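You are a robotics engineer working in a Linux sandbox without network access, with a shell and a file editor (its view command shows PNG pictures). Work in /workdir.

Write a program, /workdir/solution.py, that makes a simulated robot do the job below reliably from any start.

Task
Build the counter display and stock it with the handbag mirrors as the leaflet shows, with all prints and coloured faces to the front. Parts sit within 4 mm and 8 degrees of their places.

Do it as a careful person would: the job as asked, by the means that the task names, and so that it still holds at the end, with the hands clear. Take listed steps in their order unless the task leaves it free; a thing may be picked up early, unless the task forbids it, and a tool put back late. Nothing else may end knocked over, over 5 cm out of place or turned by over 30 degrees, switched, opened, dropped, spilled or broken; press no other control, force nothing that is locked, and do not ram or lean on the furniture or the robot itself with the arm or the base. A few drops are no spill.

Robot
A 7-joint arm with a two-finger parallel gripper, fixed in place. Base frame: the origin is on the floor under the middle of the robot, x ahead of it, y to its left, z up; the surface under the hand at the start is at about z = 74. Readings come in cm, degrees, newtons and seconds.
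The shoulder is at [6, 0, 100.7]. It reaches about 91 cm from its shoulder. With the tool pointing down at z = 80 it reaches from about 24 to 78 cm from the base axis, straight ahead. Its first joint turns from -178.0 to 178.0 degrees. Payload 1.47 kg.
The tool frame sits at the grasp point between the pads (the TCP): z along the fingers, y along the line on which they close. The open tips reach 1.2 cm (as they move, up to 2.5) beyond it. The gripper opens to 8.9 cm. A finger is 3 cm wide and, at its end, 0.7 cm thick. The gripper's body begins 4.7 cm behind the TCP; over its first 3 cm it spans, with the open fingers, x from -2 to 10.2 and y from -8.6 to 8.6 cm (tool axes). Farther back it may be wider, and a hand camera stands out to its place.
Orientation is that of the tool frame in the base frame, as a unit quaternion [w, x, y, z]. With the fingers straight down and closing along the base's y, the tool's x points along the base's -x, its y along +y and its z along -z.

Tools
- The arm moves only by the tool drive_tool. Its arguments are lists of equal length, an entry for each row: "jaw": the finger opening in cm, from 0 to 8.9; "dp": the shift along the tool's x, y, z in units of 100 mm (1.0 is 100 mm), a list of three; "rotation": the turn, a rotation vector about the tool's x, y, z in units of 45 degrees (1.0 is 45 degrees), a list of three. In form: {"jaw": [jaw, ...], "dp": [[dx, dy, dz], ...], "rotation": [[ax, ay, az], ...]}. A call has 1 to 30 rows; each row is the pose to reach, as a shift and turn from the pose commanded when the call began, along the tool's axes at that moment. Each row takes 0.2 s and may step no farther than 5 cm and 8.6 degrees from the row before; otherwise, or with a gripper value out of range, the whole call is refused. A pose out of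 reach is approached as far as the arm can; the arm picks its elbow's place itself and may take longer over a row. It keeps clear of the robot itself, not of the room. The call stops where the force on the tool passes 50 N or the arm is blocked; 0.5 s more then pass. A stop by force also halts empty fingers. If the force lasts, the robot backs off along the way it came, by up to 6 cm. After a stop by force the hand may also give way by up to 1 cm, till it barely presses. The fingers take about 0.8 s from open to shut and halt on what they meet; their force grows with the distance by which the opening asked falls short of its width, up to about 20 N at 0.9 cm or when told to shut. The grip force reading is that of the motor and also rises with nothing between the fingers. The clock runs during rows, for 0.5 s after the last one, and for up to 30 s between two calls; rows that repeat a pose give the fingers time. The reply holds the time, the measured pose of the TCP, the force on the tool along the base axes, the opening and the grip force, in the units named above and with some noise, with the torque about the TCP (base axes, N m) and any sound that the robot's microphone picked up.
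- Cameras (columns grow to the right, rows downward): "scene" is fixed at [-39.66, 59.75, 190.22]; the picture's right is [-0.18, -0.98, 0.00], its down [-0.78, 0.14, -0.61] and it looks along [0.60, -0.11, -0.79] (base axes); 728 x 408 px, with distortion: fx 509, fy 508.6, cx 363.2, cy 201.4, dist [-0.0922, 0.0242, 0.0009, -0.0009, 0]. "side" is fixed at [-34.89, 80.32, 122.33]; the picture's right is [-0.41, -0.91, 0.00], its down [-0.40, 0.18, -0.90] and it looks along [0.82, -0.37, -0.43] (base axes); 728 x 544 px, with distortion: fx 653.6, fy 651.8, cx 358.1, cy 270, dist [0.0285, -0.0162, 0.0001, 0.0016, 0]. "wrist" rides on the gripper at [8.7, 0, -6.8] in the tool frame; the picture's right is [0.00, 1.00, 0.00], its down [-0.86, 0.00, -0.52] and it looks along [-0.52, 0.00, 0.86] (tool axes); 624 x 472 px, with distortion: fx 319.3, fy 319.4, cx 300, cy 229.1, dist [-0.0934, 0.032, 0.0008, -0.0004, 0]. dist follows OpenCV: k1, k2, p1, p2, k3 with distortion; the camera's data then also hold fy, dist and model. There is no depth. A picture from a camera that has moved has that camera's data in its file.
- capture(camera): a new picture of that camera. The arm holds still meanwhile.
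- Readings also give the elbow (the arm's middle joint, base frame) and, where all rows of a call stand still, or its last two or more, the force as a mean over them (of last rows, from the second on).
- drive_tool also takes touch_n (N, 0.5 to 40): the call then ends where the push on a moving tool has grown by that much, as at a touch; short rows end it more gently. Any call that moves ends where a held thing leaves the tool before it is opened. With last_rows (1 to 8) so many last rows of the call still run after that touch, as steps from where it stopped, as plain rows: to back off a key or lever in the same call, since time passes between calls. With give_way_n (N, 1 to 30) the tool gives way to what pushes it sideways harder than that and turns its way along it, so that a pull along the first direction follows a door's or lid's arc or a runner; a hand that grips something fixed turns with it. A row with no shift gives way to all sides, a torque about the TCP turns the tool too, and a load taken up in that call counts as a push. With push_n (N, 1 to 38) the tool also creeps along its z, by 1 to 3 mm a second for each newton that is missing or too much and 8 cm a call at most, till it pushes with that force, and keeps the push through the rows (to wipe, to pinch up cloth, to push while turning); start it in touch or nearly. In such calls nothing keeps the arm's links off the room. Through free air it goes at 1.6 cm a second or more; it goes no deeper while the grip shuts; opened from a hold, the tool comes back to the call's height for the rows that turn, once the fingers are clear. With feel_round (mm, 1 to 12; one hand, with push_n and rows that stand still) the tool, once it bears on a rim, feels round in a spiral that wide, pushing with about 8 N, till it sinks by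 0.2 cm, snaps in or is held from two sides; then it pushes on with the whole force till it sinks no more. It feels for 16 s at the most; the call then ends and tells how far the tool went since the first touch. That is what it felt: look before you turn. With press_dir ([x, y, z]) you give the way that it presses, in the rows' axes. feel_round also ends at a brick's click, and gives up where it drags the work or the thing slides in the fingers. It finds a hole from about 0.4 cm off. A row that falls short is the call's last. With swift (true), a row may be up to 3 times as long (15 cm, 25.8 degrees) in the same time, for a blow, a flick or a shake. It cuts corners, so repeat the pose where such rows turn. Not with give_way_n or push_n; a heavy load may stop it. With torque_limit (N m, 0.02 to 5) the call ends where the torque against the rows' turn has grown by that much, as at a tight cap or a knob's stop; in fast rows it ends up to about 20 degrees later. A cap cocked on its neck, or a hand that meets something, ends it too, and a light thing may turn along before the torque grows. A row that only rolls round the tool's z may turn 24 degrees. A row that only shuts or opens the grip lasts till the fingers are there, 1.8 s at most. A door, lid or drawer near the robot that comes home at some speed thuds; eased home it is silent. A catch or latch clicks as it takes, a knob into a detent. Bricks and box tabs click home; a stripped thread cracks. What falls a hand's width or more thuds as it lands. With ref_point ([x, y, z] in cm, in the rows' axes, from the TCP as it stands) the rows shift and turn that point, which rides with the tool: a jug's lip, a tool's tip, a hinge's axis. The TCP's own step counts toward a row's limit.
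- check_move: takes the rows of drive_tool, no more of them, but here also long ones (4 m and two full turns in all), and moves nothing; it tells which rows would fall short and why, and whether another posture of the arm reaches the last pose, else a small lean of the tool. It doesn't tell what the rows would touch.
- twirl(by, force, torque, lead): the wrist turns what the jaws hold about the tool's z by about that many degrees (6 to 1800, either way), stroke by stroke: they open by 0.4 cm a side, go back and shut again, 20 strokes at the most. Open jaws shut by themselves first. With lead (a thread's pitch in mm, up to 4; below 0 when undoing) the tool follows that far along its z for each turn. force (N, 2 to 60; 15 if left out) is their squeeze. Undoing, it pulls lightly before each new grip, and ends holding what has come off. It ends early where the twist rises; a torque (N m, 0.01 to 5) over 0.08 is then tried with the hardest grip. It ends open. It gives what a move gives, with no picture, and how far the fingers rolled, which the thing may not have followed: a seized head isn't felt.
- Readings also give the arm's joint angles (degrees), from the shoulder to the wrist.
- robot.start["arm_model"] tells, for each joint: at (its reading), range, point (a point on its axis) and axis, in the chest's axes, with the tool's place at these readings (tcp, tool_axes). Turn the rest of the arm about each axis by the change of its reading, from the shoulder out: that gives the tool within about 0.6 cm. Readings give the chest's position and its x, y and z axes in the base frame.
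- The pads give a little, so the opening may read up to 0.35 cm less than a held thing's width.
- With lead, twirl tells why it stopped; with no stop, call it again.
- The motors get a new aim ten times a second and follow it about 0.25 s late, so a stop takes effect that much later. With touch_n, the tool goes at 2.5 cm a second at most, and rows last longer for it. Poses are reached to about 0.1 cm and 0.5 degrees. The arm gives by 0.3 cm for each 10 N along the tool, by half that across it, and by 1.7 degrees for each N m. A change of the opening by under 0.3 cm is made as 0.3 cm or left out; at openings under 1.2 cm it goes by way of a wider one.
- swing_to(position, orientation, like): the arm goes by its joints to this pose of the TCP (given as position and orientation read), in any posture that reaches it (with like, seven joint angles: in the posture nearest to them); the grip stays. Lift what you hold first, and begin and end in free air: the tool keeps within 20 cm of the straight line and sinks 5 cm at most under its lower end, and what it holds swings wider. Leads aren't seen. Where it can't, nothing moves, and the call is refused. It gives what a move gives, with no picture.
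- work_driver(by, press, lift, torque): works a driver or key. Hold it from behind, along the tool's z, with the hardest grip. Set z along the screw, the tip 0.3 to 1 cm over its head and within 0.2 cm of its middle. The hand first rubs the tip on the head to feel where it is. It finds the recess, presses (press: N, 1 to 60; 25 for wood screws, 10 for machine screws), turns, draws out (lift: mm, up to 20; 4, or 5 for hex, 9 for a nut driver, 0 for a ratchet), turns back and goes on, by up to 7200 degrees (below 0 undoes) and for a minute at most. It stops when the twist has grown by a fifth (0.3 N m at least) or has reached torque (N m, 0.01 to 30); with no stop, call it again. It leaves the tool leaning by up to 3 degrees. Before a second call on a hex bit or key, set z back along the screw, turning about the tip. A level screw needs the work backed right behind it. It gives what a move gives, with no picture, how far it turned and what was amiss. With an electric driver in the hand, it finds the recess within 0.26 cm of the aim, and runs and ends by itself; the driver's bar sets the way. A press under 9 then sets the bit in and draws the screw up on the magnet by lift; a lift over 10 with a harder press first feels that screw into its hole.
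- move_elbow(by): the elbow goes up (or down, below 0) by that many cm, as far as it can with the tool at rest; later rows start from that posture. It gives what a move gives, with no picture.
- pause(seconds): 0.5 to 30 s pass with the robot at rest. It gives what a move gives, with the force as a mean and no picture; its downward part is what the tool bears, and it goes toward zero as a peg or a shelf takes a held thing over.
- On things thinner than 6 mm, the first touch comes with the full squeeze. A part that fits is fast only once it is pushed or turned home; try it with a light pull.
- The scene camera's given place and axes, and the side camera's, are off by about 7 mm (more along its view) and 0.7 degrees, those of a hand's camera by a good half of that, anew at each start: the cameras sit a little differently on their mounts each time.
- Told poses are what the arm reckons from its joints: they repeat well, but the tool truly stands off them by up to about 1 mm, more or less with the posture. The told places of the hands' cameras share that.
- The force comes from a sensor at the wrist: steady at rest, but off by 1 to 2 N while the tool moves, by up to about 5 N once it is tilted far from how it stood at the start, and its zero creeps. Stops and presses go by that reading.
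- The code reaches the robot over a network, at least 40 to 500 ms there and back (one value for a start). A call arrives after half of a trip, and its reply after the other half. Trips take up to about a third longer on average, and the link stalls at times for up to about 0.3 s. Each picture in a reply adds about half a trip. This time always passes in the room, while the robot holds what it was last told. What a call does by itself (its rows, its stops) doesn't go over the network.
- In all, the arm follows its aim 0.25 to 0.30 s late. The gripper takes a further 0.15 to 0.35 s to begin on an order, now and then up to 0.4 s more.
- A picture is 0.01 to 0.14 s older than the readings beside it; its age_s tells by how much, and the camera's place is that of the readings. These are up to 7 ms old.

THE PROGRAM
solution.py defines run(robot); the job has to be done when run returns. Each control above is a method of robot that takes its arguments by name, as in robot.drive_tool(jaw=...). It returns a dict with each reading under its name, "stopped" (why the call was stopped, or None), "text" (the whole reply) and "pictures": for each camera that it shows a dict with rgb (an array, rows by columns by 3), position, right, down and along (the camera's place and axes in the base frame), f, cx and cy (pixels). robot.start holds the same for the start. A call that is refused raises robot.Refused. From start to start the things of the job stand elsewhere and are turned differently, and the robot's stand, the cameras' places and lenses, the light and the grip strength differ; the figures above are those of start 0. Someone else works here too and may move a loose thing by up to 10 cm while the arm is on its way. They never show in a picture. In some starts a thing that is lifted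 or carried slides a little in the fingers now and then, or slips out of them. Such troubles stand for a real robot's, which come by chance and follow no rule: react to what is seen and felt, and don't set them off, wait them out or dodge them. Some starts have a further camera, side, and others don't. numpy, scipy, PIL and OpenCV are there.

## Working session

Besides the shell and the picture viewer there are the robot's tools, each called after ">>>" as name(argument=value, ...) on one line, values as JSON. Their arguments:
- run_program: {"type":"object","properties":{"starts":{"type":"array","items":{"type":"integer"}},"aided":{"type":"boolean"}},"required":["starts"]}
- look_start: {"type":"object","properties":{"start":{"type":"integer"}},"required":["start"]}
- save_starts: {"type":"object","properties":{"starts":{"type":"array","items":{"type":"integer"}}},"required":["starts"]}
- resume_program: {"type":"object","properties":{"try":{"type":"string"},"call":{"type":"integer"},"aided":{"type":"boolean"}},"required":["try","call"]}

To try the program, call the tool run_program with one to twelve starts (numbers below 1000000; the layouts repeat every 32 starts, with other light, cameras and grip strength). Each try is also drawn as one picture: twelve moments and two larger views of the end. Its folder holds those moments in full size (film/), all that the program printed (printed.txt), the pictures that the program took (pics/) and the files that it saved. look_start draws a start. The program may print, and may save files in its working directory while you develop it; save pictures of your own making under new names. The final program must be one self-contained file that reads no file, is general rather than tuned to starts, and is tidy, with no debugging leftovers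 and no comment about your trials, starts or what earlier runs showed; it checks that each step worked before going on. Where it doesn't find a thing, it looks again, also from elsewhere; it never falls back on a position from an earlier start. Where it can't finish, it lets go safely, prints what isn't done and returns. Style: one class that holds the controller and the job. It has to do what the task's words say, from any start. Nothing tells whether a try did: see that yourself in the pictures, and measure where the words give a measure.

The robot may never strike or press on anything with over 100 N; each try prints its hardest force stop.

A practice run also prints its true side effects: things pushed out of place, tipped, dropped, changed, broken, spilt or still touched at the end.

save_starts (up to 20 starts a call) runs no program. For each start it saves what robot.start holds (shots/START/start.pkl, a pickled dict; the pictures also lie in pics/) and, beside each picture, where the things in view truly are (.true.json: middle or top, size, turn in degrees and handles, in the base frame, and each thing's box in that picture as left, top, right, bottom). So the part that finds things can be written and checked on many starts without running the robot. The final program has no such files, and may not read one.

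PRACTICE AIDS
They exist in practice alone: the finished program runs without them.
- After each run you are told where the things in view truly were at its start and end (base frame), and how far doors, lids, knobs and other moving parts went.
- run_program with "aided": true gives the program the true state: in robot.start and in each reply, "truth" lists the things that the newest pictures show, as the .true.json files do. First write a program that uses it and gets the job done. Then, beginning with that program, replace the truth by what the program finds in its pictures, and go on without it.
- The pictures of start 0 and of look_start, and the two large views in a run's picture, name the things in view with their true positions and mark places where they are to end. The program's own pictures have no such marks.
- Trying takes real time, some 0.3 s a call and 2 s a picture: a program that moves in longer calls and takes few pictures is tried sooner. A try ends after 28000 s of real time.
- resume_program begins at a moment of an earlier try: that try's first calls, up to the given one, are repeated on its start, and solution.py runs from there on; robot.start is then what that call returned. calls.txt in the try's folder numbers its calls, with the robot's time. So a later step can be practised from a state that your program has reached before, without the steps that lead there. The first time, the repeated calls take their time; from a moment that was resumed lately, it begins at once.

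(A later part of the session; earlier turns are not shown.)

```bash
cd /workdir && cat dev/build.sh && wc -l dev/core.py && sed -n 1,600p dev/core.py
```

```text
#!/bin/bash
cd /workdir
if [ -n "$1" ]; then cat dev/core.py dev/hooks.py dev/$1.py > solution.py; else cp dev/core.py solution.py; fi
python3 -m py_compile solution.py && wc -l solution.py; date
1764 dev/core.py
"""Build the counter display and stock it with the handbag mirrors.

Lengths are in cm and poses are 4 x 4 matrices. Every thing has a model: sampled edges that
are fitted to the pictures, and boxes for occlusion and collision tests. A model's z is up and
its front (print, coloured face, low step) looks along its -y.
"""
from collections import Counter
from contextlib import suppress
from functools import lru_cache
from itertools import product
from types import SimpleNamespace

import cv2
import numpy as np
from scipy.spatial import cKDTree
from scipy.spatial.transform import Rotation

DEG = np.pi / 180


# ---------------------------------------------------------------- poses and boxes

def twist(d):
    """Pose from a shift and a rotation vector."""
    pose = np.eye(4)
    pose[:3, :3] = cv2.Rodrigues(np.array(d[3:], float))[0]
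    pose[:3, 3] = d[:3]
    return pose


def untwist(pose):
    return np.r_[pose[:3, 3], Rotation.from_matrix(pose[:3, :3]).as_rotvec()]


def frame(x=0.0, y=0.0, z=0.0, yaw=0.0):
    return twist([x, y, z, 0, 0, yaw * DEG])


def turn(axis, degrees):
    return twist(np.r_[0, 0, 0, np.eye(3)["xyz".index(axis)] * degrees * DEG])


def inv(pose):
    return np.linalg.inv(pose)


def apply(pose, points):
    return np.asarray(points, float) @ pose[:3, :3].T + pose[:3, 3]


def unit(v):
    return v / np.maximum(np.linalg.norm(v, axis=-1, keepdims=True), 1e-9)


def heading(v):
    return np.arctan2(v[1], v[0]) / DEG


def apart(a, b):
    """Distance (cm) and angle (degrees) between two poses."""
    d = untwist(inv(a) @ b)
    return np.linalg.norm(d[:3]), np.linalg.norm(d[3:]) / DEG


def between(a, b, shares):
    d = untwist(inv(a) @ b)
    return [a @ twist(d * s) for s in shares]


def box(x0, x1, y0, y1, z0, z1):
    """A box, as the map from the cube with corners at +-1."""
    lo, hi = np.array([x0, y0, z0], float), np.array([x1, y1, z1], float)
    return frame(*(lo + hi) / 2) @ np.diag(np.r_[np.abs(hi - lo) / 2, 1])


def beam(a, b, radius):
    """A box round the stretch from a to b."""
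    z = unit(b - a)
    x = unit(np.cross(z, [0.01, 0.02, 1.0]))
    pose = np.eye(4)
    pose[:3] = np.c_[x * radius, np.cross(z, x) * radius, (b - a) / 2 + z * radius * 0.7, (a + b) / 2]
    return pose


def gap_between(first, second, far=6.0):
    """Smallest gap between two sets of boxes (separating axes); below 0 where they overlap."""
    if not len(first) or not len(second):
        return far
    span_a, span_b = (np.abs(s[:, :3, :3]).sum(2) for s in (first, second))
    rough = np.abs(first[:, None, :3, 3] - second[None, :, :3, 3]) - span_a[:, None] - span_b[None]
    i, j = np.nonzero(rough.max(2) < far)
    if not len(i):
        return far
    a, b = (s[:, :3, :3].transpose(0, 2, 1) for s in (first[i], second[j]))
    axes = unit(np.concatenate([a, b, np.cross(a[:, :, None], b[:, None]).reshape(-1, 9, 3)], 1))
    gaps = np.abs(axes @ (first[i, :3, 3] - second[j, :3, 3])[:, :, None])[..., 0]
    gaps -= np.abs(axes @ np.concatenate([a, b], 1).transpose(0, 2, 1)).sum(2)
    gaps[np.linalg.norm(axes, axis=2) < 0.5] = -np.inf
    return min(far, gaps.max(1).min())


def grown(boxes, by):
    boxes = np.array(boxes).reshape(-1, 4, 4)
    half = np.linalg.norm(boxes[:, :3, :3], axis=1, keepdims=True)
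    boxes[:, :3, :3] *= np.maximum(half + by, 0.01) / half
    return boxes


def within(points, boxes):
    """Which points lie in one of the boxes."""
    into = np.linalg.inv(boxes)
    return (np.abs(into[:, :3, :3] @ points.T + into[:, :3, 3:]) < 1).all(1).any(0)


def corners(boxes):
    return (boxes @ np.array(list(product((-1, 1), (-1, 1), (-1, 1), [1]))).T).transpose(0, 2, 1)[..., :3]


def hidden(points, eye, boxes):
    """Which points lie behind one of the boxes, as seen from the eye."""
    if not len(boxes) or not len(points):
        return np.zeros(len(points), bool)
    into = np.linalg.inv(boxes)
    start = (into[:, :3, :3] @ eye + into[:, :3, 3])[:, :, None]
    way = into[:, :3, :3] @ (points - eye).T
    way[np.abs(way) < 1e-9] = 1e-9
    near, far = (-1 - start) / way, (1 - start) / way
    enter, leave = np.minimum(near, far).max(1), np.maximum(near, far).min(1)
    return ((enter < leave) & (enter < 1) & (leave > 0)).any(0)


# ---------------------------------------------------------------- models
# An edge sample is a row of point, tangent and radius; the radius is 0 on a sharp edge and,
# on a round bar, the signed distance from its axis to the outline.

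def line(a, b, pitch=0.5, radius=0.0):
    a, b = np.array(a, float), np.array(b, float)
    n = max(1, int(np.linalg.norm(b - a) / pitch))
    shares = (np.arange(n)[:, None] + 0.75) / (n + 0.5)
    return np.c_[a + (b - a) * shares, np.tile(unit(b - a), (n, 1)), np.full(n, radius)]


def chain(points, pitch=0.5, radius=0.0):
    return np.vstack([line(a, b, pitch, radius) for a, b in zip(points[:-1], points[1:])])


def bar(points, radius, pitch=0.5):
    return np.vstack([chain(points, pitch, radius), chain(points, pitch, -radius)])


def rim(x, y, z, length, width, pitch=0.5):
    signs = [(-1, -1), (1, -1), (1, 1), (-1, 1), (-1, -1)]
    return chain([(x + i * length / 2, y + j * width / 2, z) for i, j in signs], pitch)


def ring(x, y, z, radius, n=16):
    a = np.arange(n) * 2 * np.pi / n
    return np.c_[x + radius * np.cos(a), y + radius * np.sin(a), np.full(n, z), -np.sin(a), np.cos(a), 0 * a, 0 * a]


def slab(length, width, z0, z1, pitch=0.7):
    uprights = [line((i * length / 2, j * width / 2, z0), (i * length / 2, j * width / 2, z1), pitch)
                for i, j in product((-1, 1), repeat=2)]
    return np.vstack([rim(0, 0, z1, length, width, pitch), rim(0, 0, z0, length, width, 2 * pitch)] + uprights)


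def moved(pose, edges):
    return np.c_[apply(pose, edges[:, :3]), edges[:, 3:6] @ pose[:3, :3].T, edges[:, 6]]


def model(edges, boxes, solid=None):
    """boxes lie within the thing and hide what is behind; solid encloses it."""
    solid = np.array(solid or boxes)
    hull = corners(solid).reshape(-1, 3)
    return SimpleNamespace(edges=np.vstack(edges), boxes=np.array(boxes), solid=solid, hull=hull,
                           middle=(hull.min(0) + hull.max(0)) / 2, bulk=solid[np.linalg.det(solid).argmax(), :3, 3])


def levers(shape):
    """How far the thing reaches from each of the axes through its middle."""
    half = (shape.hull - shape.middle).max(0)
    return np.maximum(2, np.sqrt(half @ half - half ** 2))


def plate(length, width, height, marks):
    return model([slab(length, width, 0, height)] + marks, [box(-length / 2, length / 2, -width / 2, width / 2, 0, height)])


def side_model():
    outline = [(-6.3, 0), (-6.3, 1.9), (-2.1, 1.9), (-2.1, 4.9), (2.1, 4.9), (2.1, 7.9), (6.3, 7.9), (6.3, 0),
               (3, 0), (3, -1.05), (-3, -1.05), (-3, 0), (-6.3, 0)]
    edges = [chain([(x, y, z) for y, z in outline], 0.35) for x in (-0.4, 0.4)]
    edges += [line((-0.4, y, z), (0.4, y, z), 0.19) for y, z in outline[:-1]]
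    boxes = [box(-0.4, 0.4, -3, 3, -1.2, 0.5)]
    for y, z in LEDGES:
        boxes += [box(-0.4, 0.4, y - 2.1, 6.3, 0, z), box(-0.4, 0.4, y - 0.5, y + 0.5, z - 0.5, z + 0.85)]
        edges += [rim(0, y, z + 0.82, 0.8, 1.0, 0.25)]
        edges += [line((-0.4, y + d, z), (0.4, y + d, z), 0.19) for d in (-0.5, 0.5)]
    return model(edges, boxes)


def post_model():
    edges = [bar([(0, 0, 0.2), (0, 0, 16.2)], 0.7), bar([(0, 0, 16.5), (0, 0, 19.0)], 0.32, 0.3),
             ring(0, 0, 0.15, 0.7, 24), ring(0, 0, 16.28, 0.69, 72)]
    return model(edges, [box(-0.5, 0.5, -0.5, 0.5, 0, 16.25), box(-0.22, 0.22, -0.22, 0.22, 16, 19.3)],
                 [box(-0.68, 0.68, -0.68, 0.68, 0, 16.3), box(-0.32, 0.32, -0.32, 0.32, 16, 19.3)])


def header_model():
    edges = [line((-7.7, y, z), (7.7, y, z)) for y in (-0.25, 0.25) for z in (0, 5.5)]
    for x in (-8.5, 8.5):
        edges += [bar([(x, 0, 0.1), (x, 0, 5.4)], 0.7), ring(x, 0, 5.47, 0.69), ring(x, 0, 0.05, 0.69)]
    board = [box(-8, 8, -0.25, 0.25, 0, 5.5)]
    return model(edges, *(board + [box(x - r, x + r, -r, r, 0, 5.5) for x in (-8.5, 8.5)] for r in (0.5, 0.7)))


def mirror_model(half_face):
    """half_face is the right half of the coloured face; a gold rim runs round it."""
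    face, arch = (half + [(-x, z) for x, z in half[-2::-1]] for half in (
        half_face, [(1.6, 3.3), (1.58, 4.32), (1.46, 4.91), (1.15, 5.42), (0.64, 5.78), (0, 5.9)]))
    edges = [chain([(x, -0.5, z) for x, z in face], 0.25), bar([(x, 0.25, z) for x, z in arch], 0.125, 0.25),
             chain([(1.054 * x, 0.425, 1.07 * z - 0.07) for x, z in face], 0.25),
             chain([(1.06 * x, -0.34, 1.055 * z - 0.05) for x, z in face], 0.4)]
    boxes = [box(-x, x, -0.47, 0.41, 0.3, z) for x, z in half_face if x > 0.5 and z > 1] + [box(-2.85, 2.85, -0.49, -0.45, 0, 3.3)]
    return model(edges, boxes, [box(-2.9, 2.9, -0.5, 0.5, 0, 3.35), box(-1.7, 1.7, 0.1, 0.4, 3.35, 6.1)])


def card_model(width, blank, ink):
    """A card that leans back, with the (x, z) of spots that are white and of spots that are printed."""
    lean, half = turn("x", -29), width / 2
    outline = [(-half, 0, 0), (half, 0, 0), (half, 0, 29.7), (-half, 0, 29.7), (-half, 0, 0)]
    card = model([moved(lean, chain(outline, 1.0))], [lean @ box(-half, half, 0, 0.6, 0, 29.7)],
                 [lean @ box(-half, half, 0, 12, 0, 29.7)])
    card.probes = [apply(lean, [(x, 0, z) for x, z in [*spots, *product((-edge, edge), (2, 5, 8, 11, 14))]])
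                   for spots, edge in ((blank, half - 0.5), (ink, half + 1.3))]
    return card


LEDGES = [(-4.2, 1.9), (0.0, 4.9), (4.2, 7.9)]
DECK = 2.1
MODELS = {
    "base": plate(27, 20, DECK, [rim(x, 0, DECK, 0.96, 6.16, 0.3) for x in (-11.2, 11.2)]
                  + [rim(0, -8.2, DECK, 8.16, 0.54, 0.4)] + [ring(x, 8, DECK, 0.78, 20) for x in (-8.5, 8.5)]),
    "step": plate(25, 3.6, 1.8, [rim(x, 0, 1.8, 6.02, 1.18, 0.35) for x in (-6.7, 0, 6.7)]
                  + [rim(x, 0, 1.8, 0.96, 1.16, 0.3) for x in (-11.2, 11.2)]),
    "parts rack": plate(20, 14, 2.4, []),
    "mirror rack": plate(24, 12.5, 1.6, [rim(x, y, 1.6, 6.2, 1.3) for x in (-7.5, 0, 7.5) for y in (-4.2, 0, 4.2)]),
    "sign rack": plate(21.5, 9, 1.8, [rim(0, 2.2, 1.8, 18.8, 1.6)]),
    "ticket": model([slab(8, 0.37, 0, 3.2, 0.15)], [box(-4, 4, -0.185, 0.185, 0, 3.2)]),
    "side": side_model(),
    "post": post_model(),
    "header": header_model(),
    "yellow": mirror_model([(0, 0.13), (2.55, 0.14), (2.73, 0.35), (2.62, 2.95), (2.45, 3.15), (0, 3.16)]),
    "blue": mirror_model([(0, 0.2), (1.0, 0.24), (2.0, 0.45), (2.5, 0.85), (2.73, 1.42), (2.62, 1.95), (2.3, 2.5),
                          (1.8, 2.88), (1.1, 3.08), (0, 3.18)]),
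    "pink": mirror_model([(0, 0.13), (1.5, 0.15), (2.3, 0.27), (2.6, 0.6), (2.72, 1.35), (2.6, 2.0), (2.4, 2.55),
                          (2.0, 2.95), (1.3, 3.1), (0, 3.15)]),
    "leaflet": card_model(42, product(range(-18, 19, 4), (1.3, 11, 15)), product((-16, -8, 0, 8, 16), (4, 5, 6.5))),
    "plan": card_model(20.4, product((-9, -3.2, 3.2, 9), (7.5, 15.7)), product((-6.3, 0, 6.3), (2.1, 4.4, 10.3, 12.6))),
}

# What the racks hold at first; the mirrors' colours and the side that they face are read later.
CONTENTS = {
    "parts rack": [("side", frame(7, 0, 2.6)), ("side", frame(2, 0, 2.6)),
                   ("post", frame(-3.5, -1, 0.6)), ("post", frame(-6.7, 3.8, 0.6))],
    "sign rack": [("ticket", frame(0, -2.5, 0.9))],
    "mirror rack": [("pink", frame(x, y, 0.6)) for x in (-7.5, 0, 7.5) for y in (-4.2, 0, 4.2)],
}
HEADER_SLOT = frame(0, 2.2, 0.5)
MIRRORS = ("yellow", "blue", "pink")
# Mean log red / green and log blue / green of the fronts, and of the blank and mirror backs:
# first as they stand in their racks, then as they lie in the open.
TINTS = {"ticket": [(1.65, -0.5)], "header": [(0.8, 0.2)], "blank": [(0.07, -0.12)],
         "yellow": [(0.63, -1.8), (0.25, -1.55)], "blue": [(-0.04, 0.07), (-0.8, 0.4)], "pink": [(0.76, -0.31), (0.35, 0.1)],
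         "mirror": [(0.87, -1.28), (0.5, -0.85), (0.2, -0.45)]}
# Spots on the printed or coloured front.
FRONTS = {kind: np.array(list(product(np.linspace(-x, x, 9), [-y], np.linspace(*heights, 4)))) for kind, x, y, heights in (
    ("ticket", 3.2, 0.19, (1.4, 2.7)), ("header", 6.5, 0.25, (2, 4.8)), *((kind, 1.6, 0.5, (1.5, 2.6)) for kind in MIRRORS))}
# Spots in a post's shaft and in its pin.
BRASS = np.array([p for r, z0, z1 in ((0.4, 1, 15), (0.15, 16.8, 19)) for p in product((-r, 0, r), (-r, 0, r), np.linspace(z0, z1, 8))])
NOWHERE = frame(z=-100)


def grounded(shape, pose):
    """The pose shifted so that the thing touches the ground with its middle over the origin."""
    return frame(*-apply(pose, shape.middle)[:2], -apply(pose, shape.hull)[:, 2].min()) @ pose


# The ways in which each thing can rest on level ground.
FLAT = [("x", 90), ("x", -90)]
RESTS = {kind: [grounded(MODELS[kind], turn(*t)) for t in [("z", 0), *turns]] for kind, turns in {
    "side": [("y", 90), ("y", -90)], "step": FLAT + [("x", 180), ("y", 90)], "post": FLAT[:1], "base": [],
    **{kind: FLAT for kind in FRONTS}, **{rack: [] for rack in CONTENTS}}.items()}

# Ranges of log brightness, log red / green and log blue / green, all taken against the counter.
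COLOURS = {
    "purple": [(-3, 0.2), (0.35, 1.5), (0.25, 1.3)], "dark": [(-5, -0.75), (-0.2, 0.25), (-0.2, 0.25)],
    "wood": [(-1.4, 0.9), (0.25, 0.7), (-1.1, -0.35)], "brass": [(-2.5, 0.2), (0.4, 1.3), (-3.5, -1.1)],
    "white": [(0.15, 3), (-0.2, 0.25), (-0.35, 0.25)], "counter": [(-1.2, 0.3), (-0.16, 0.16), (-0.2, 0.2)],
}
# The colours by which each thing is looked for, and which of its boxes have them.
WHOLE = slice(None)
LOOKS = {"base": {"purple": WHOLE}, "step": {"dark": WHOLE}, "side": {"white": WHOLE}, "post": {"brass": WHOLE},
         "header": {"white": slice(1), "brass": slice(1, 3)}, "ticket": {"white": WHOLE},
         **{rack: {"wood": WHOLE} for rack in CONTENTS}, **{kind: {"any": WHOLE} for kind in MIRRORS}}


def log_colour(linear):
    red, green, blue = np.moveaxis(np.log(linear + 0.004), -1, 0)
    return np.stack([(red + green + blue) / 3, red - green, blue - green], -1)


def likeness(colours, name):
    """How well the colours, taken against the counter, match the named one: 0 to 1."""
    if name == "any":
        return 1 - likeness(colours, "counter")
    low, high = np.array(COLOURS[name], np.float32).T
    return np.clip((np.minimum(colours - low, high - colours) / (0.3, 0.1, 0.14)).min(-1) + 0.5, 0, 1)


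# ---------------------------------------------------------------- the hand and its grips

# The places of the hand camera and of the arm's flange on the tool, and the mast on the robot's stand.
MOUNT = frame(8.66, 0, -6.85) @ turn("y", -31.16) @ turn("z", 90)
FLANGE = (0, 0, -24.7)
MAST = box(-10.5, -9, 17, 18.5, 70, 170)


def finger_reach(gap):
    """How far the finger tips stand beyond the TCP."""
    return np.sqrt(5.5 ** 2 - (gap / 2 - 0.9) ** 2) - 3.0


@lru_cache(maxsize=200)
def hand_boxes(gap):
    """The gripper in the tool frame; the first eight boxes are the fingers and their links."""
    tip, pad = finger_reach(gap), gap / 2
    boxes = []
    for width, out, z0, z1 in ((1.52, 0.75, -0.6, 0), (1.52, 1.28, -4.0, -0.6), (1.75, 2.1, -5.2, -3.9), (1.75, 3.3, -6.2, -5.2)):
        boxes += [box(-width, width, s * pad, s * (pad + out), tip + z0, tip + z1) for s in (-1, 1)]
    links = 5.1 + 0.4 * gap
    boxes += [box(-1.75, 1.75, s * pad, s * links, -8.5, tip - 6.2) for s in (-1, 1)]
    return np.array(boxes + [
        box(-2.1, 2.1, -5.3, 5.3, -7.7, -4.7), box(-3.2, 3.2, -5.0, 5.0, -11, -7.7), box(-3.9, 3.9, -4.7, 4.7, -25, -11),
        box(-5.6, -3.3, -1.8, 1.8, -12.4, -8.2), box(7.2, 10.9, -2.2, 2.2, -9.9, -5.9), box(3.3, 9, -1.2, 1.2, -13.5, -8.5)])


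def downward(azimuth, tilt=0.0):
    """Tool orientation: the camera looks towards azimuth, and the fingers lean that way by tilt."""
    return turn("z", azimuth) @ turn("y", 180 - tilt)


def grips(point, azimuths, width, opening, bite, cost=0.0, axes=np.eye(4), shift=0.0, tilts=range(-130, 131, 10)):
    """Ways to pinch a thing at the point, which lies bite behind the tips and shift off the middle of the pads."""
    pinch = frame(x=shift, z=finger_reach(width) - bite)
    return [SimpleNamespace(tool=frame(*point) @ axes @ downward(azimuth, tilt) @ inv(pinch), pinch=pinch,
                            width=width, opening=opening, cost=cost)
            for azimuth in azimuths for tilt in tilts]


def low_grips(point, azimuths, width, opening, height, cost, axes=np.eye(4)):
    """Ways to pinch a point that is only height above the ground: square with the tips, or aslant with a corner."""
    margin, square = 0.68 * height, range(-180, 180, 90)
    aslant = [a + b for a in square for b in (20, 35, 45, 55, 70)]
    return grips(point, azimuths, width, opening, 0.9 * height, cost, axes, 0, square) + [
        g for s in (-1, 1) for g in grips(point, azimuths, width, opening, margin, cost, axes, s * (1.52 - margin), aslant)]


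def clear_of(kind, *groups):
    """The grips in which nothing but the pads touches the part."""
    return [g for group in groups for g in group
            if all(gap_between(g.tool @ hand_boxes(gap), MODELS[kind].solid) > 0.05 for gap in (g.width + 0.4, g.opening))]


ACROSS_X, ACROSS_Y, ACROSS_Z = (90, -90), (0, 180), turn("x", 90)
MIRROR_GRIPS = clear_of(
    "pink", *(grips((0, 0.25, 4.7), [azimuth], 3.4, 4.8, bite, cost + extra) for azimuth, extra in ((90, 0), (-90, 2))
              for bite, cost in ((1.2, 0), (0.95, 0.3), (0.6, 2))),
    *(low_grips((0, 0.25, z), ACROSS_X, 3.4, 4.6, height, cost) for z, height, cost in ((4.6, 1.25, 2.8), (4.6, 0.75, 3.5), (4.1, 0.75, 3.5))),
    *(grips((0, 0.25, 5.0), ACROSS_X, 3.4, 4.4, bite, cost, tilts=(-90, 90)) for bite, cost in ((0.7, 2.5), (0.22, 6))),
    *(low_grips((0, 0, z), ACROSS_X, 5.7, opening, 0.5, cost + 7.0 - opening) for z, cost in ((1.5, 3), (2.0, 4)) for opening in (7.0, 6.3)),
    grips((0, 0, 3.05), ACROSS_Y, 6.0, 6.8, 0.47, 5, ACROSS_Z, tilts=(0, 180)), grips((0, 0, 2.2), ACROSS_Y, 1.0, 2.4, 1.0, 3))
GRIPS = {
    "side": clear_of(
        "side", *(grips((0, y, z), ACROSS_X, 0.8, 2.4, bite, cost) for y, z, bite, cost in (
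            (3.7, 6.2, 1.5, 0), (0.8, 3.5, 1.5, 0.3), (-1.4, 3.0, 1.3, 0.4), (-3.6, 1.6, 0.6, 0.8))),
        grips((0, 4.2, 6.9), ACROSS_Y, 4.2, 5.4, 0.8, 0.6), low_grips((0, 4.2, 6.9), ACROSS_Y, 4.2, 5.4, 0.4, 3),
        low_grips((0, 0, 2.28), ACROSS_Y, 6.8, 8.0, 0.4, 4, ACROSS_Z)),
    "step": clear_of(
        "step", *(grips((x, 0, 1.0), ACROSS_Y, 3.6, opening, 0.65, 0.04 * x * x + 0.5 * (5.2 - opening))
                  for x in (0, 2.5, -2.5, 5, -5) for opening in (5.2, 4.3)),
        *(low_grips((x, 0, 0.9), ACROSS_Y, 3.6, 5.2, 0.9, 3) for x in (-3, 3)),
        *(low_grips((x, 0, 0.9), ACROSS_Y, 1.8, 3.4, 1.6, 3, ACROSS_Z) for x in (-3, 3))),
    "post": clear_of("post", grips((0, 0, 14.4), range(0, 360, 30), 1.4, 3.2, 1.6),
                     *(low_grips((0, 0, z), ACROSS_X, 1.4, opening, 0.7, 2 + 0.1 * (z - 9) ** 2 + 3.2 - opening)
                       for z in (4, 7, 10, 13) for opening in (3.2, 2.1))),
    "ticket": clear_of("ticket", grips((0, 0, 2.4), ACROSS_Y, 0.4, 1.5, 0.75),
                       *(low_grips((0, 0, z), ACROSS_X, 8.0, 8.9, 0.2, 4) for z in (1.6, 2.8)),
                       grips((0, 0, 1.6), ACROSS_Y, 3.2, 4.4, 0.17, 4, ACROSS_Z, tilts=(0, 180))),
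    "header": clear_of("header", *(grips((x, 0, 4.2), ACROSS_Y, 0.5, 2.6, 1.3, 0.1 * x * x) for x in (0, 3, -3)),
                       *(low_grips((x, 0, 2.75), ACROSS_Y, 5.5, opening, 0.7, 10 + 0.1 * x * x - opening, ACROSS_Z)
                         for x in (0, 4, -4) for opening in (7.0, 6.2))),
    **{kind: MIRROR_GRIPS for kind in MIRRORS},
}

# ---------------------------------------------------------------- the job

# How deep each part goes into its seat, and the turns about z that leave it as it was.
DEPTH = {"side": 1.1, "step": 1.0, "post": 1.4, "ticket": 1.0, "header": 3.5, "yellow": 1.2, "blue": 1.2, "pink": 1.2}
SYMMETRY = {"step": (0, 180), "post": range(0, 360, 30)}
# The leaflet's rows from the top, left to right as seen from the front.
ROWS = {"top": ("pink", "yellow", "blue"), "middle": ("blue", "pink", "yellow"), "bottom": ("yellow", "blue", "pink")}
# Middle and radius of the stretch of counter that is searched.
WORKPLACE = np.array([35.0, 8.0]), 78
STANDOFF = 7.0
# How far each joint sweeps the hand, against the first.
SWEEP = np.array([1, 1, 1, 1, 0.5, 0.5, 0.3])
# Where a seat is felt for, in cm along the pads and across them.
SEARCH = 0.11 * np.array([(0, 0)] + [(s * along, s * across) for along, across in (
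    (1, 0), (0, 1), (2.2, 0), (3.4, 0), (1, 1), (1, -1), (4.6, 0), (0, 2), (5.8, 0)) for s in (1, -1)])


class Trouble(Exception):
    """A step did not work."""


class NoWay(Trouble):
    """The arm has no safe way to a pose."""


class DisplayBuilder:
    """The controller and the job."""

    def __init__(self, robot):
        self.robot = robot
        self.random = np.random.default_rng(0)
        self.hand = SimpleNamespace(kind="hand", on=None, rel=np.eye(4), lost=False)
        self.things, self.stages, self.seats = [], [], []
        self.base = self.grip = self.hold = self.area = None
        self.setbacks = Counter()
        self.table = 74.0
        self.counter = np.zeros(3)
        self.mount_error = np.eye(4)
        self.take_reply(robot.start)
        self.aim, self.jaw = self.tool, min(self.gap, 8.9)
        arm, chest = robot.start["arm_model"], np.eye(4)
        chest[:3] = np.c_[np.array(robot.start["chest axes"]).T, robot.start["chest position"]]
        self.arm = SimpleNamespace(
            at=np.array(arm["at"]) * DEG, range=np.array(arm["range"]) * DEG, points=apply(chest, arm["point"]),
            axes=unit(np.array(arm["axis"]) @ chest[:3, :3].T),
            tool=chest @ np.r_[np.c_[np.array(arm["tool_axes"]).T, arm["tcp"]], [[0, 0, 0, 1]]])
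        self.shoulder = self.arm.points[1]

    # ------------------------------------------------------------ the things

    def add(self, kind, rel, on=None):
        """A thing rides on another, on the hand or on the counter (None); loose ones lie where they came to rest."""
        thing = SimpleNamespace(kind=kind, model=MODELS[kind], rel=rel, on=on, placed=False, loose=False, lost=False,
                                last=rel, hints=[], searches=0, least_share=0.5 if kind == "step" else 0.35)
        self.things.append(thing)
        return thing

    def pose(self, thing):
        return np.eye(4) if thing is None else self.pose(thing.on) @ thing.rel

    def middle(self, thing):
        return apply(self.pose(thing), thing.model.middle)

    def put(self, thing, pose, on):
        thing.on, thing.rel = on, inv(self.pose(on)) @ pose

    @property
    def held(self):
        return next(iter(self.riders(self.hand)), None)

    def known(self):
        return [t for t in self.things if not self.root(t).lost]

    def riders(self, thing):
        return [t for t in self.things if t.on is thing]

    def of_kind(self, *kinds):
        return [t for t in self.things if t.kind in kinds]

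    def family(self, thing):
        return [thing] + [t for rider in self.riders(thing) for t in self.family(rider)]

    def root(self, thing):
        return thing if thing.on is None else self.root(thing.on)

    def obstacles(self, but=()):
        """Boxes round everything that the hand could hit; the counter comes last."""
        boxes = [self.pose(t) @ t.model.solid for t in self.things
                 if t.on is not self.hand and not any(t is b for b in but)]
        return np.concatenate(boxes + [[MAST, box(-150, 150, -150, 150, 0, self.table)]])

    # ------------------------------------------------------------ kinematics

    def forward(self, joints):
        """Tool pose, and a point and the direction of each joint axis."""
        pose, points, axes = np.eye(4), [], []
        for point, axis, angle in zip(self.arm.points, self.arm.axes, joints - self.arm.at):
            points.append(apply(pose, point))
            axes.append(pose[:3, :3] @ axis)
            step = twist([0, 0, 0, *(axis * angle)])
            step[:3, 3] = point - step[:3, :3] @ point
            pose = pose @ step
        return pose @ self.arm.tool, np.array(points), np.array(axes)

    def inverse(self, goal, seed):
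        """Joints near the seed that reach the goal with the elbow up and off the stops, or None."""
        low, high = self.arm.range.T + [[10 * DEG], [-10 * DEG]]
        low[1], low[3] = -60 * DEG, 25 * DEG
        joints = np.clip(seed, low, high)
        for count in range(40):
            pose, points, axes = self.forward(joints)
            error = np.r_[goal[:3, 3] - pose[:3, 3], 30 * cv2.Rodrigues(goal[:3, :3] @ pose[:3, :3].T)[0].ravel()]
            jacobian = np.r_[np.cross(axes, pose[:3, 3] - points).T, 30 * axes.T]
            free = np.ones(7)
            for _ in range(2):
                step = free * (jacobian.T @ np.linalg.solve(jacobian * free @ jacobian.T + np.eye(6), error))
                free *= ~((joints <= low) & (step < 0) | (joints >= high) & (step > 0))
            if count < 25 and free.all():
                spare = np.linalg.svd(jacobian)[2][-1]
                step -= spare * (spare @ (joints * [0, 0, 0.7, 0, 0.2, 0, 0]))
            step = np.clip(joints + step * min(1, 0.4 / max(np.abs(step).max(), 1e-9)), low, high) - joints
            if np.abs(step).max() < 0.002:
                break
            joints = joints + step
        return joints if np.linalg.norm(error) < 0.15 else None

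    def strain(self, joints):
        """How awkward a posture is: a swung elbow, a stretched arm, joints near their stops."""
        near = np.clip(0.45 - np.minimum(joints - self.arm.range[:, 0], self.arm.range[:, 1] - joints), 0, None)
        swung = 0.3 * (joints[2] ** 2 + joints[4] ** 2) + 2 * (np.sin(joints[1]) * np.sin(joints[2])) ** 2
        return swung + 6 * near @ near + 6 * max(0, 0.8 - joints[3]) ** 2

    def posture(self, goal):
        """The least awkward joints that reach the goal, or None."""
        flange = apply(goal, FLANGE) - self.shoulder
        if np.linalg.norm(flange) > 72.5:
            return None
        azimuth = heading(flange)
        roll = (azimuth - heading(goal[:3, 1]) + 90) % 360 - 180
        seeds = [(0, roll)] if abs(roll) < 140 else [(60, 165), (-60, -165), (-60, 165), (60, -165), (0, roll)]
        found = [self.inverse(goal, np.array([azimuth - 0.7 * swivel, 15, swivel, 110, 0, 60, wrist]) * DEG)
                 for swivel, wrist in seeds]
        return min((q for q in found if q is not None), key=self.strain, default=None)

    # ------------------------------------------------------------ moving

    def take_reply(self, reply):
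        w, x, y, z = reply["orientation"]
        self.hand.rel = twist(np.r_[reply["position"], Rotation.from_quat([x, y, z, w]).as_rotvec()])
        self.joints = np.array(reply["joint angles"]) * DEG
        self.gap = reply["finger_gap"]
        self.force = np.array(reply.get("mean force", reply["ft_force"]))
        self.stopped = reply["stopped"]
        return reply

    @property
    def tool(self):
        return self.hand.rel

    def follow(self, poses, **options):
        """Drive through the poses; False if the arm was stopped on the way."""
        for first in range(0, len(poses), 30):
            path = [self.aim, *poses[first:first + 30]]
            rows = np.array([untwist(inv(self.aim) @ p) for p in path[1:]])
            self.take_reply(self.robot.drive_tool(
                jaw=[self.jaw] * len(rows), dp=(rows[:, :3] / 10).tolist(),
                rotation=(rows[:, 3:] / (45 * DEG)).tolist(), **options))
            self.aim = path[-1]
            if self.stopped:
                way = [p for a, b in zip(path, path[1:]) for p in between(a, b, np.linspace(0, 1, 20))]
                self.aim = min(way, key=lambda p: np.linalg.norm((p - self.tool)[:3]))
            if np.any(np.array(apart(self.aim, self.tool)) > (0.6, 2.5)):
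                self.aim = self.tool
            self.check_grip()
            if self.stopped:
                return False
        return True

    def check_grip(self):
        if self.held and ("left the tool" in (self.stopped or "") or self.gap < 0.6 * self.grip.width):
            self.aim = self.tool
            self.lose(self.held, "slipped out of the fingers")

    def glide(self, goal, pace=3.0, **options):
        """Move straight to the goal, by at most pace cm a row, and come to rest there."""
        distance, angle = apart(self.aim, goal)
        n = int(max(distance / pace, angle / 6.0)) + 1
        shares = np.arange(1, n + 1) / n
        if n > 1 and pace > 1:
            shares = np.cumsum(np.r_[0.5, np.ones(n - 1), 0.5]) / n
        return self.follow(between(self.aim, goal, [*shares, 1]), **options)

    def set_jaw(self, opening):
        self.jaw = float(opening)
        self.follow([self.aim])
```

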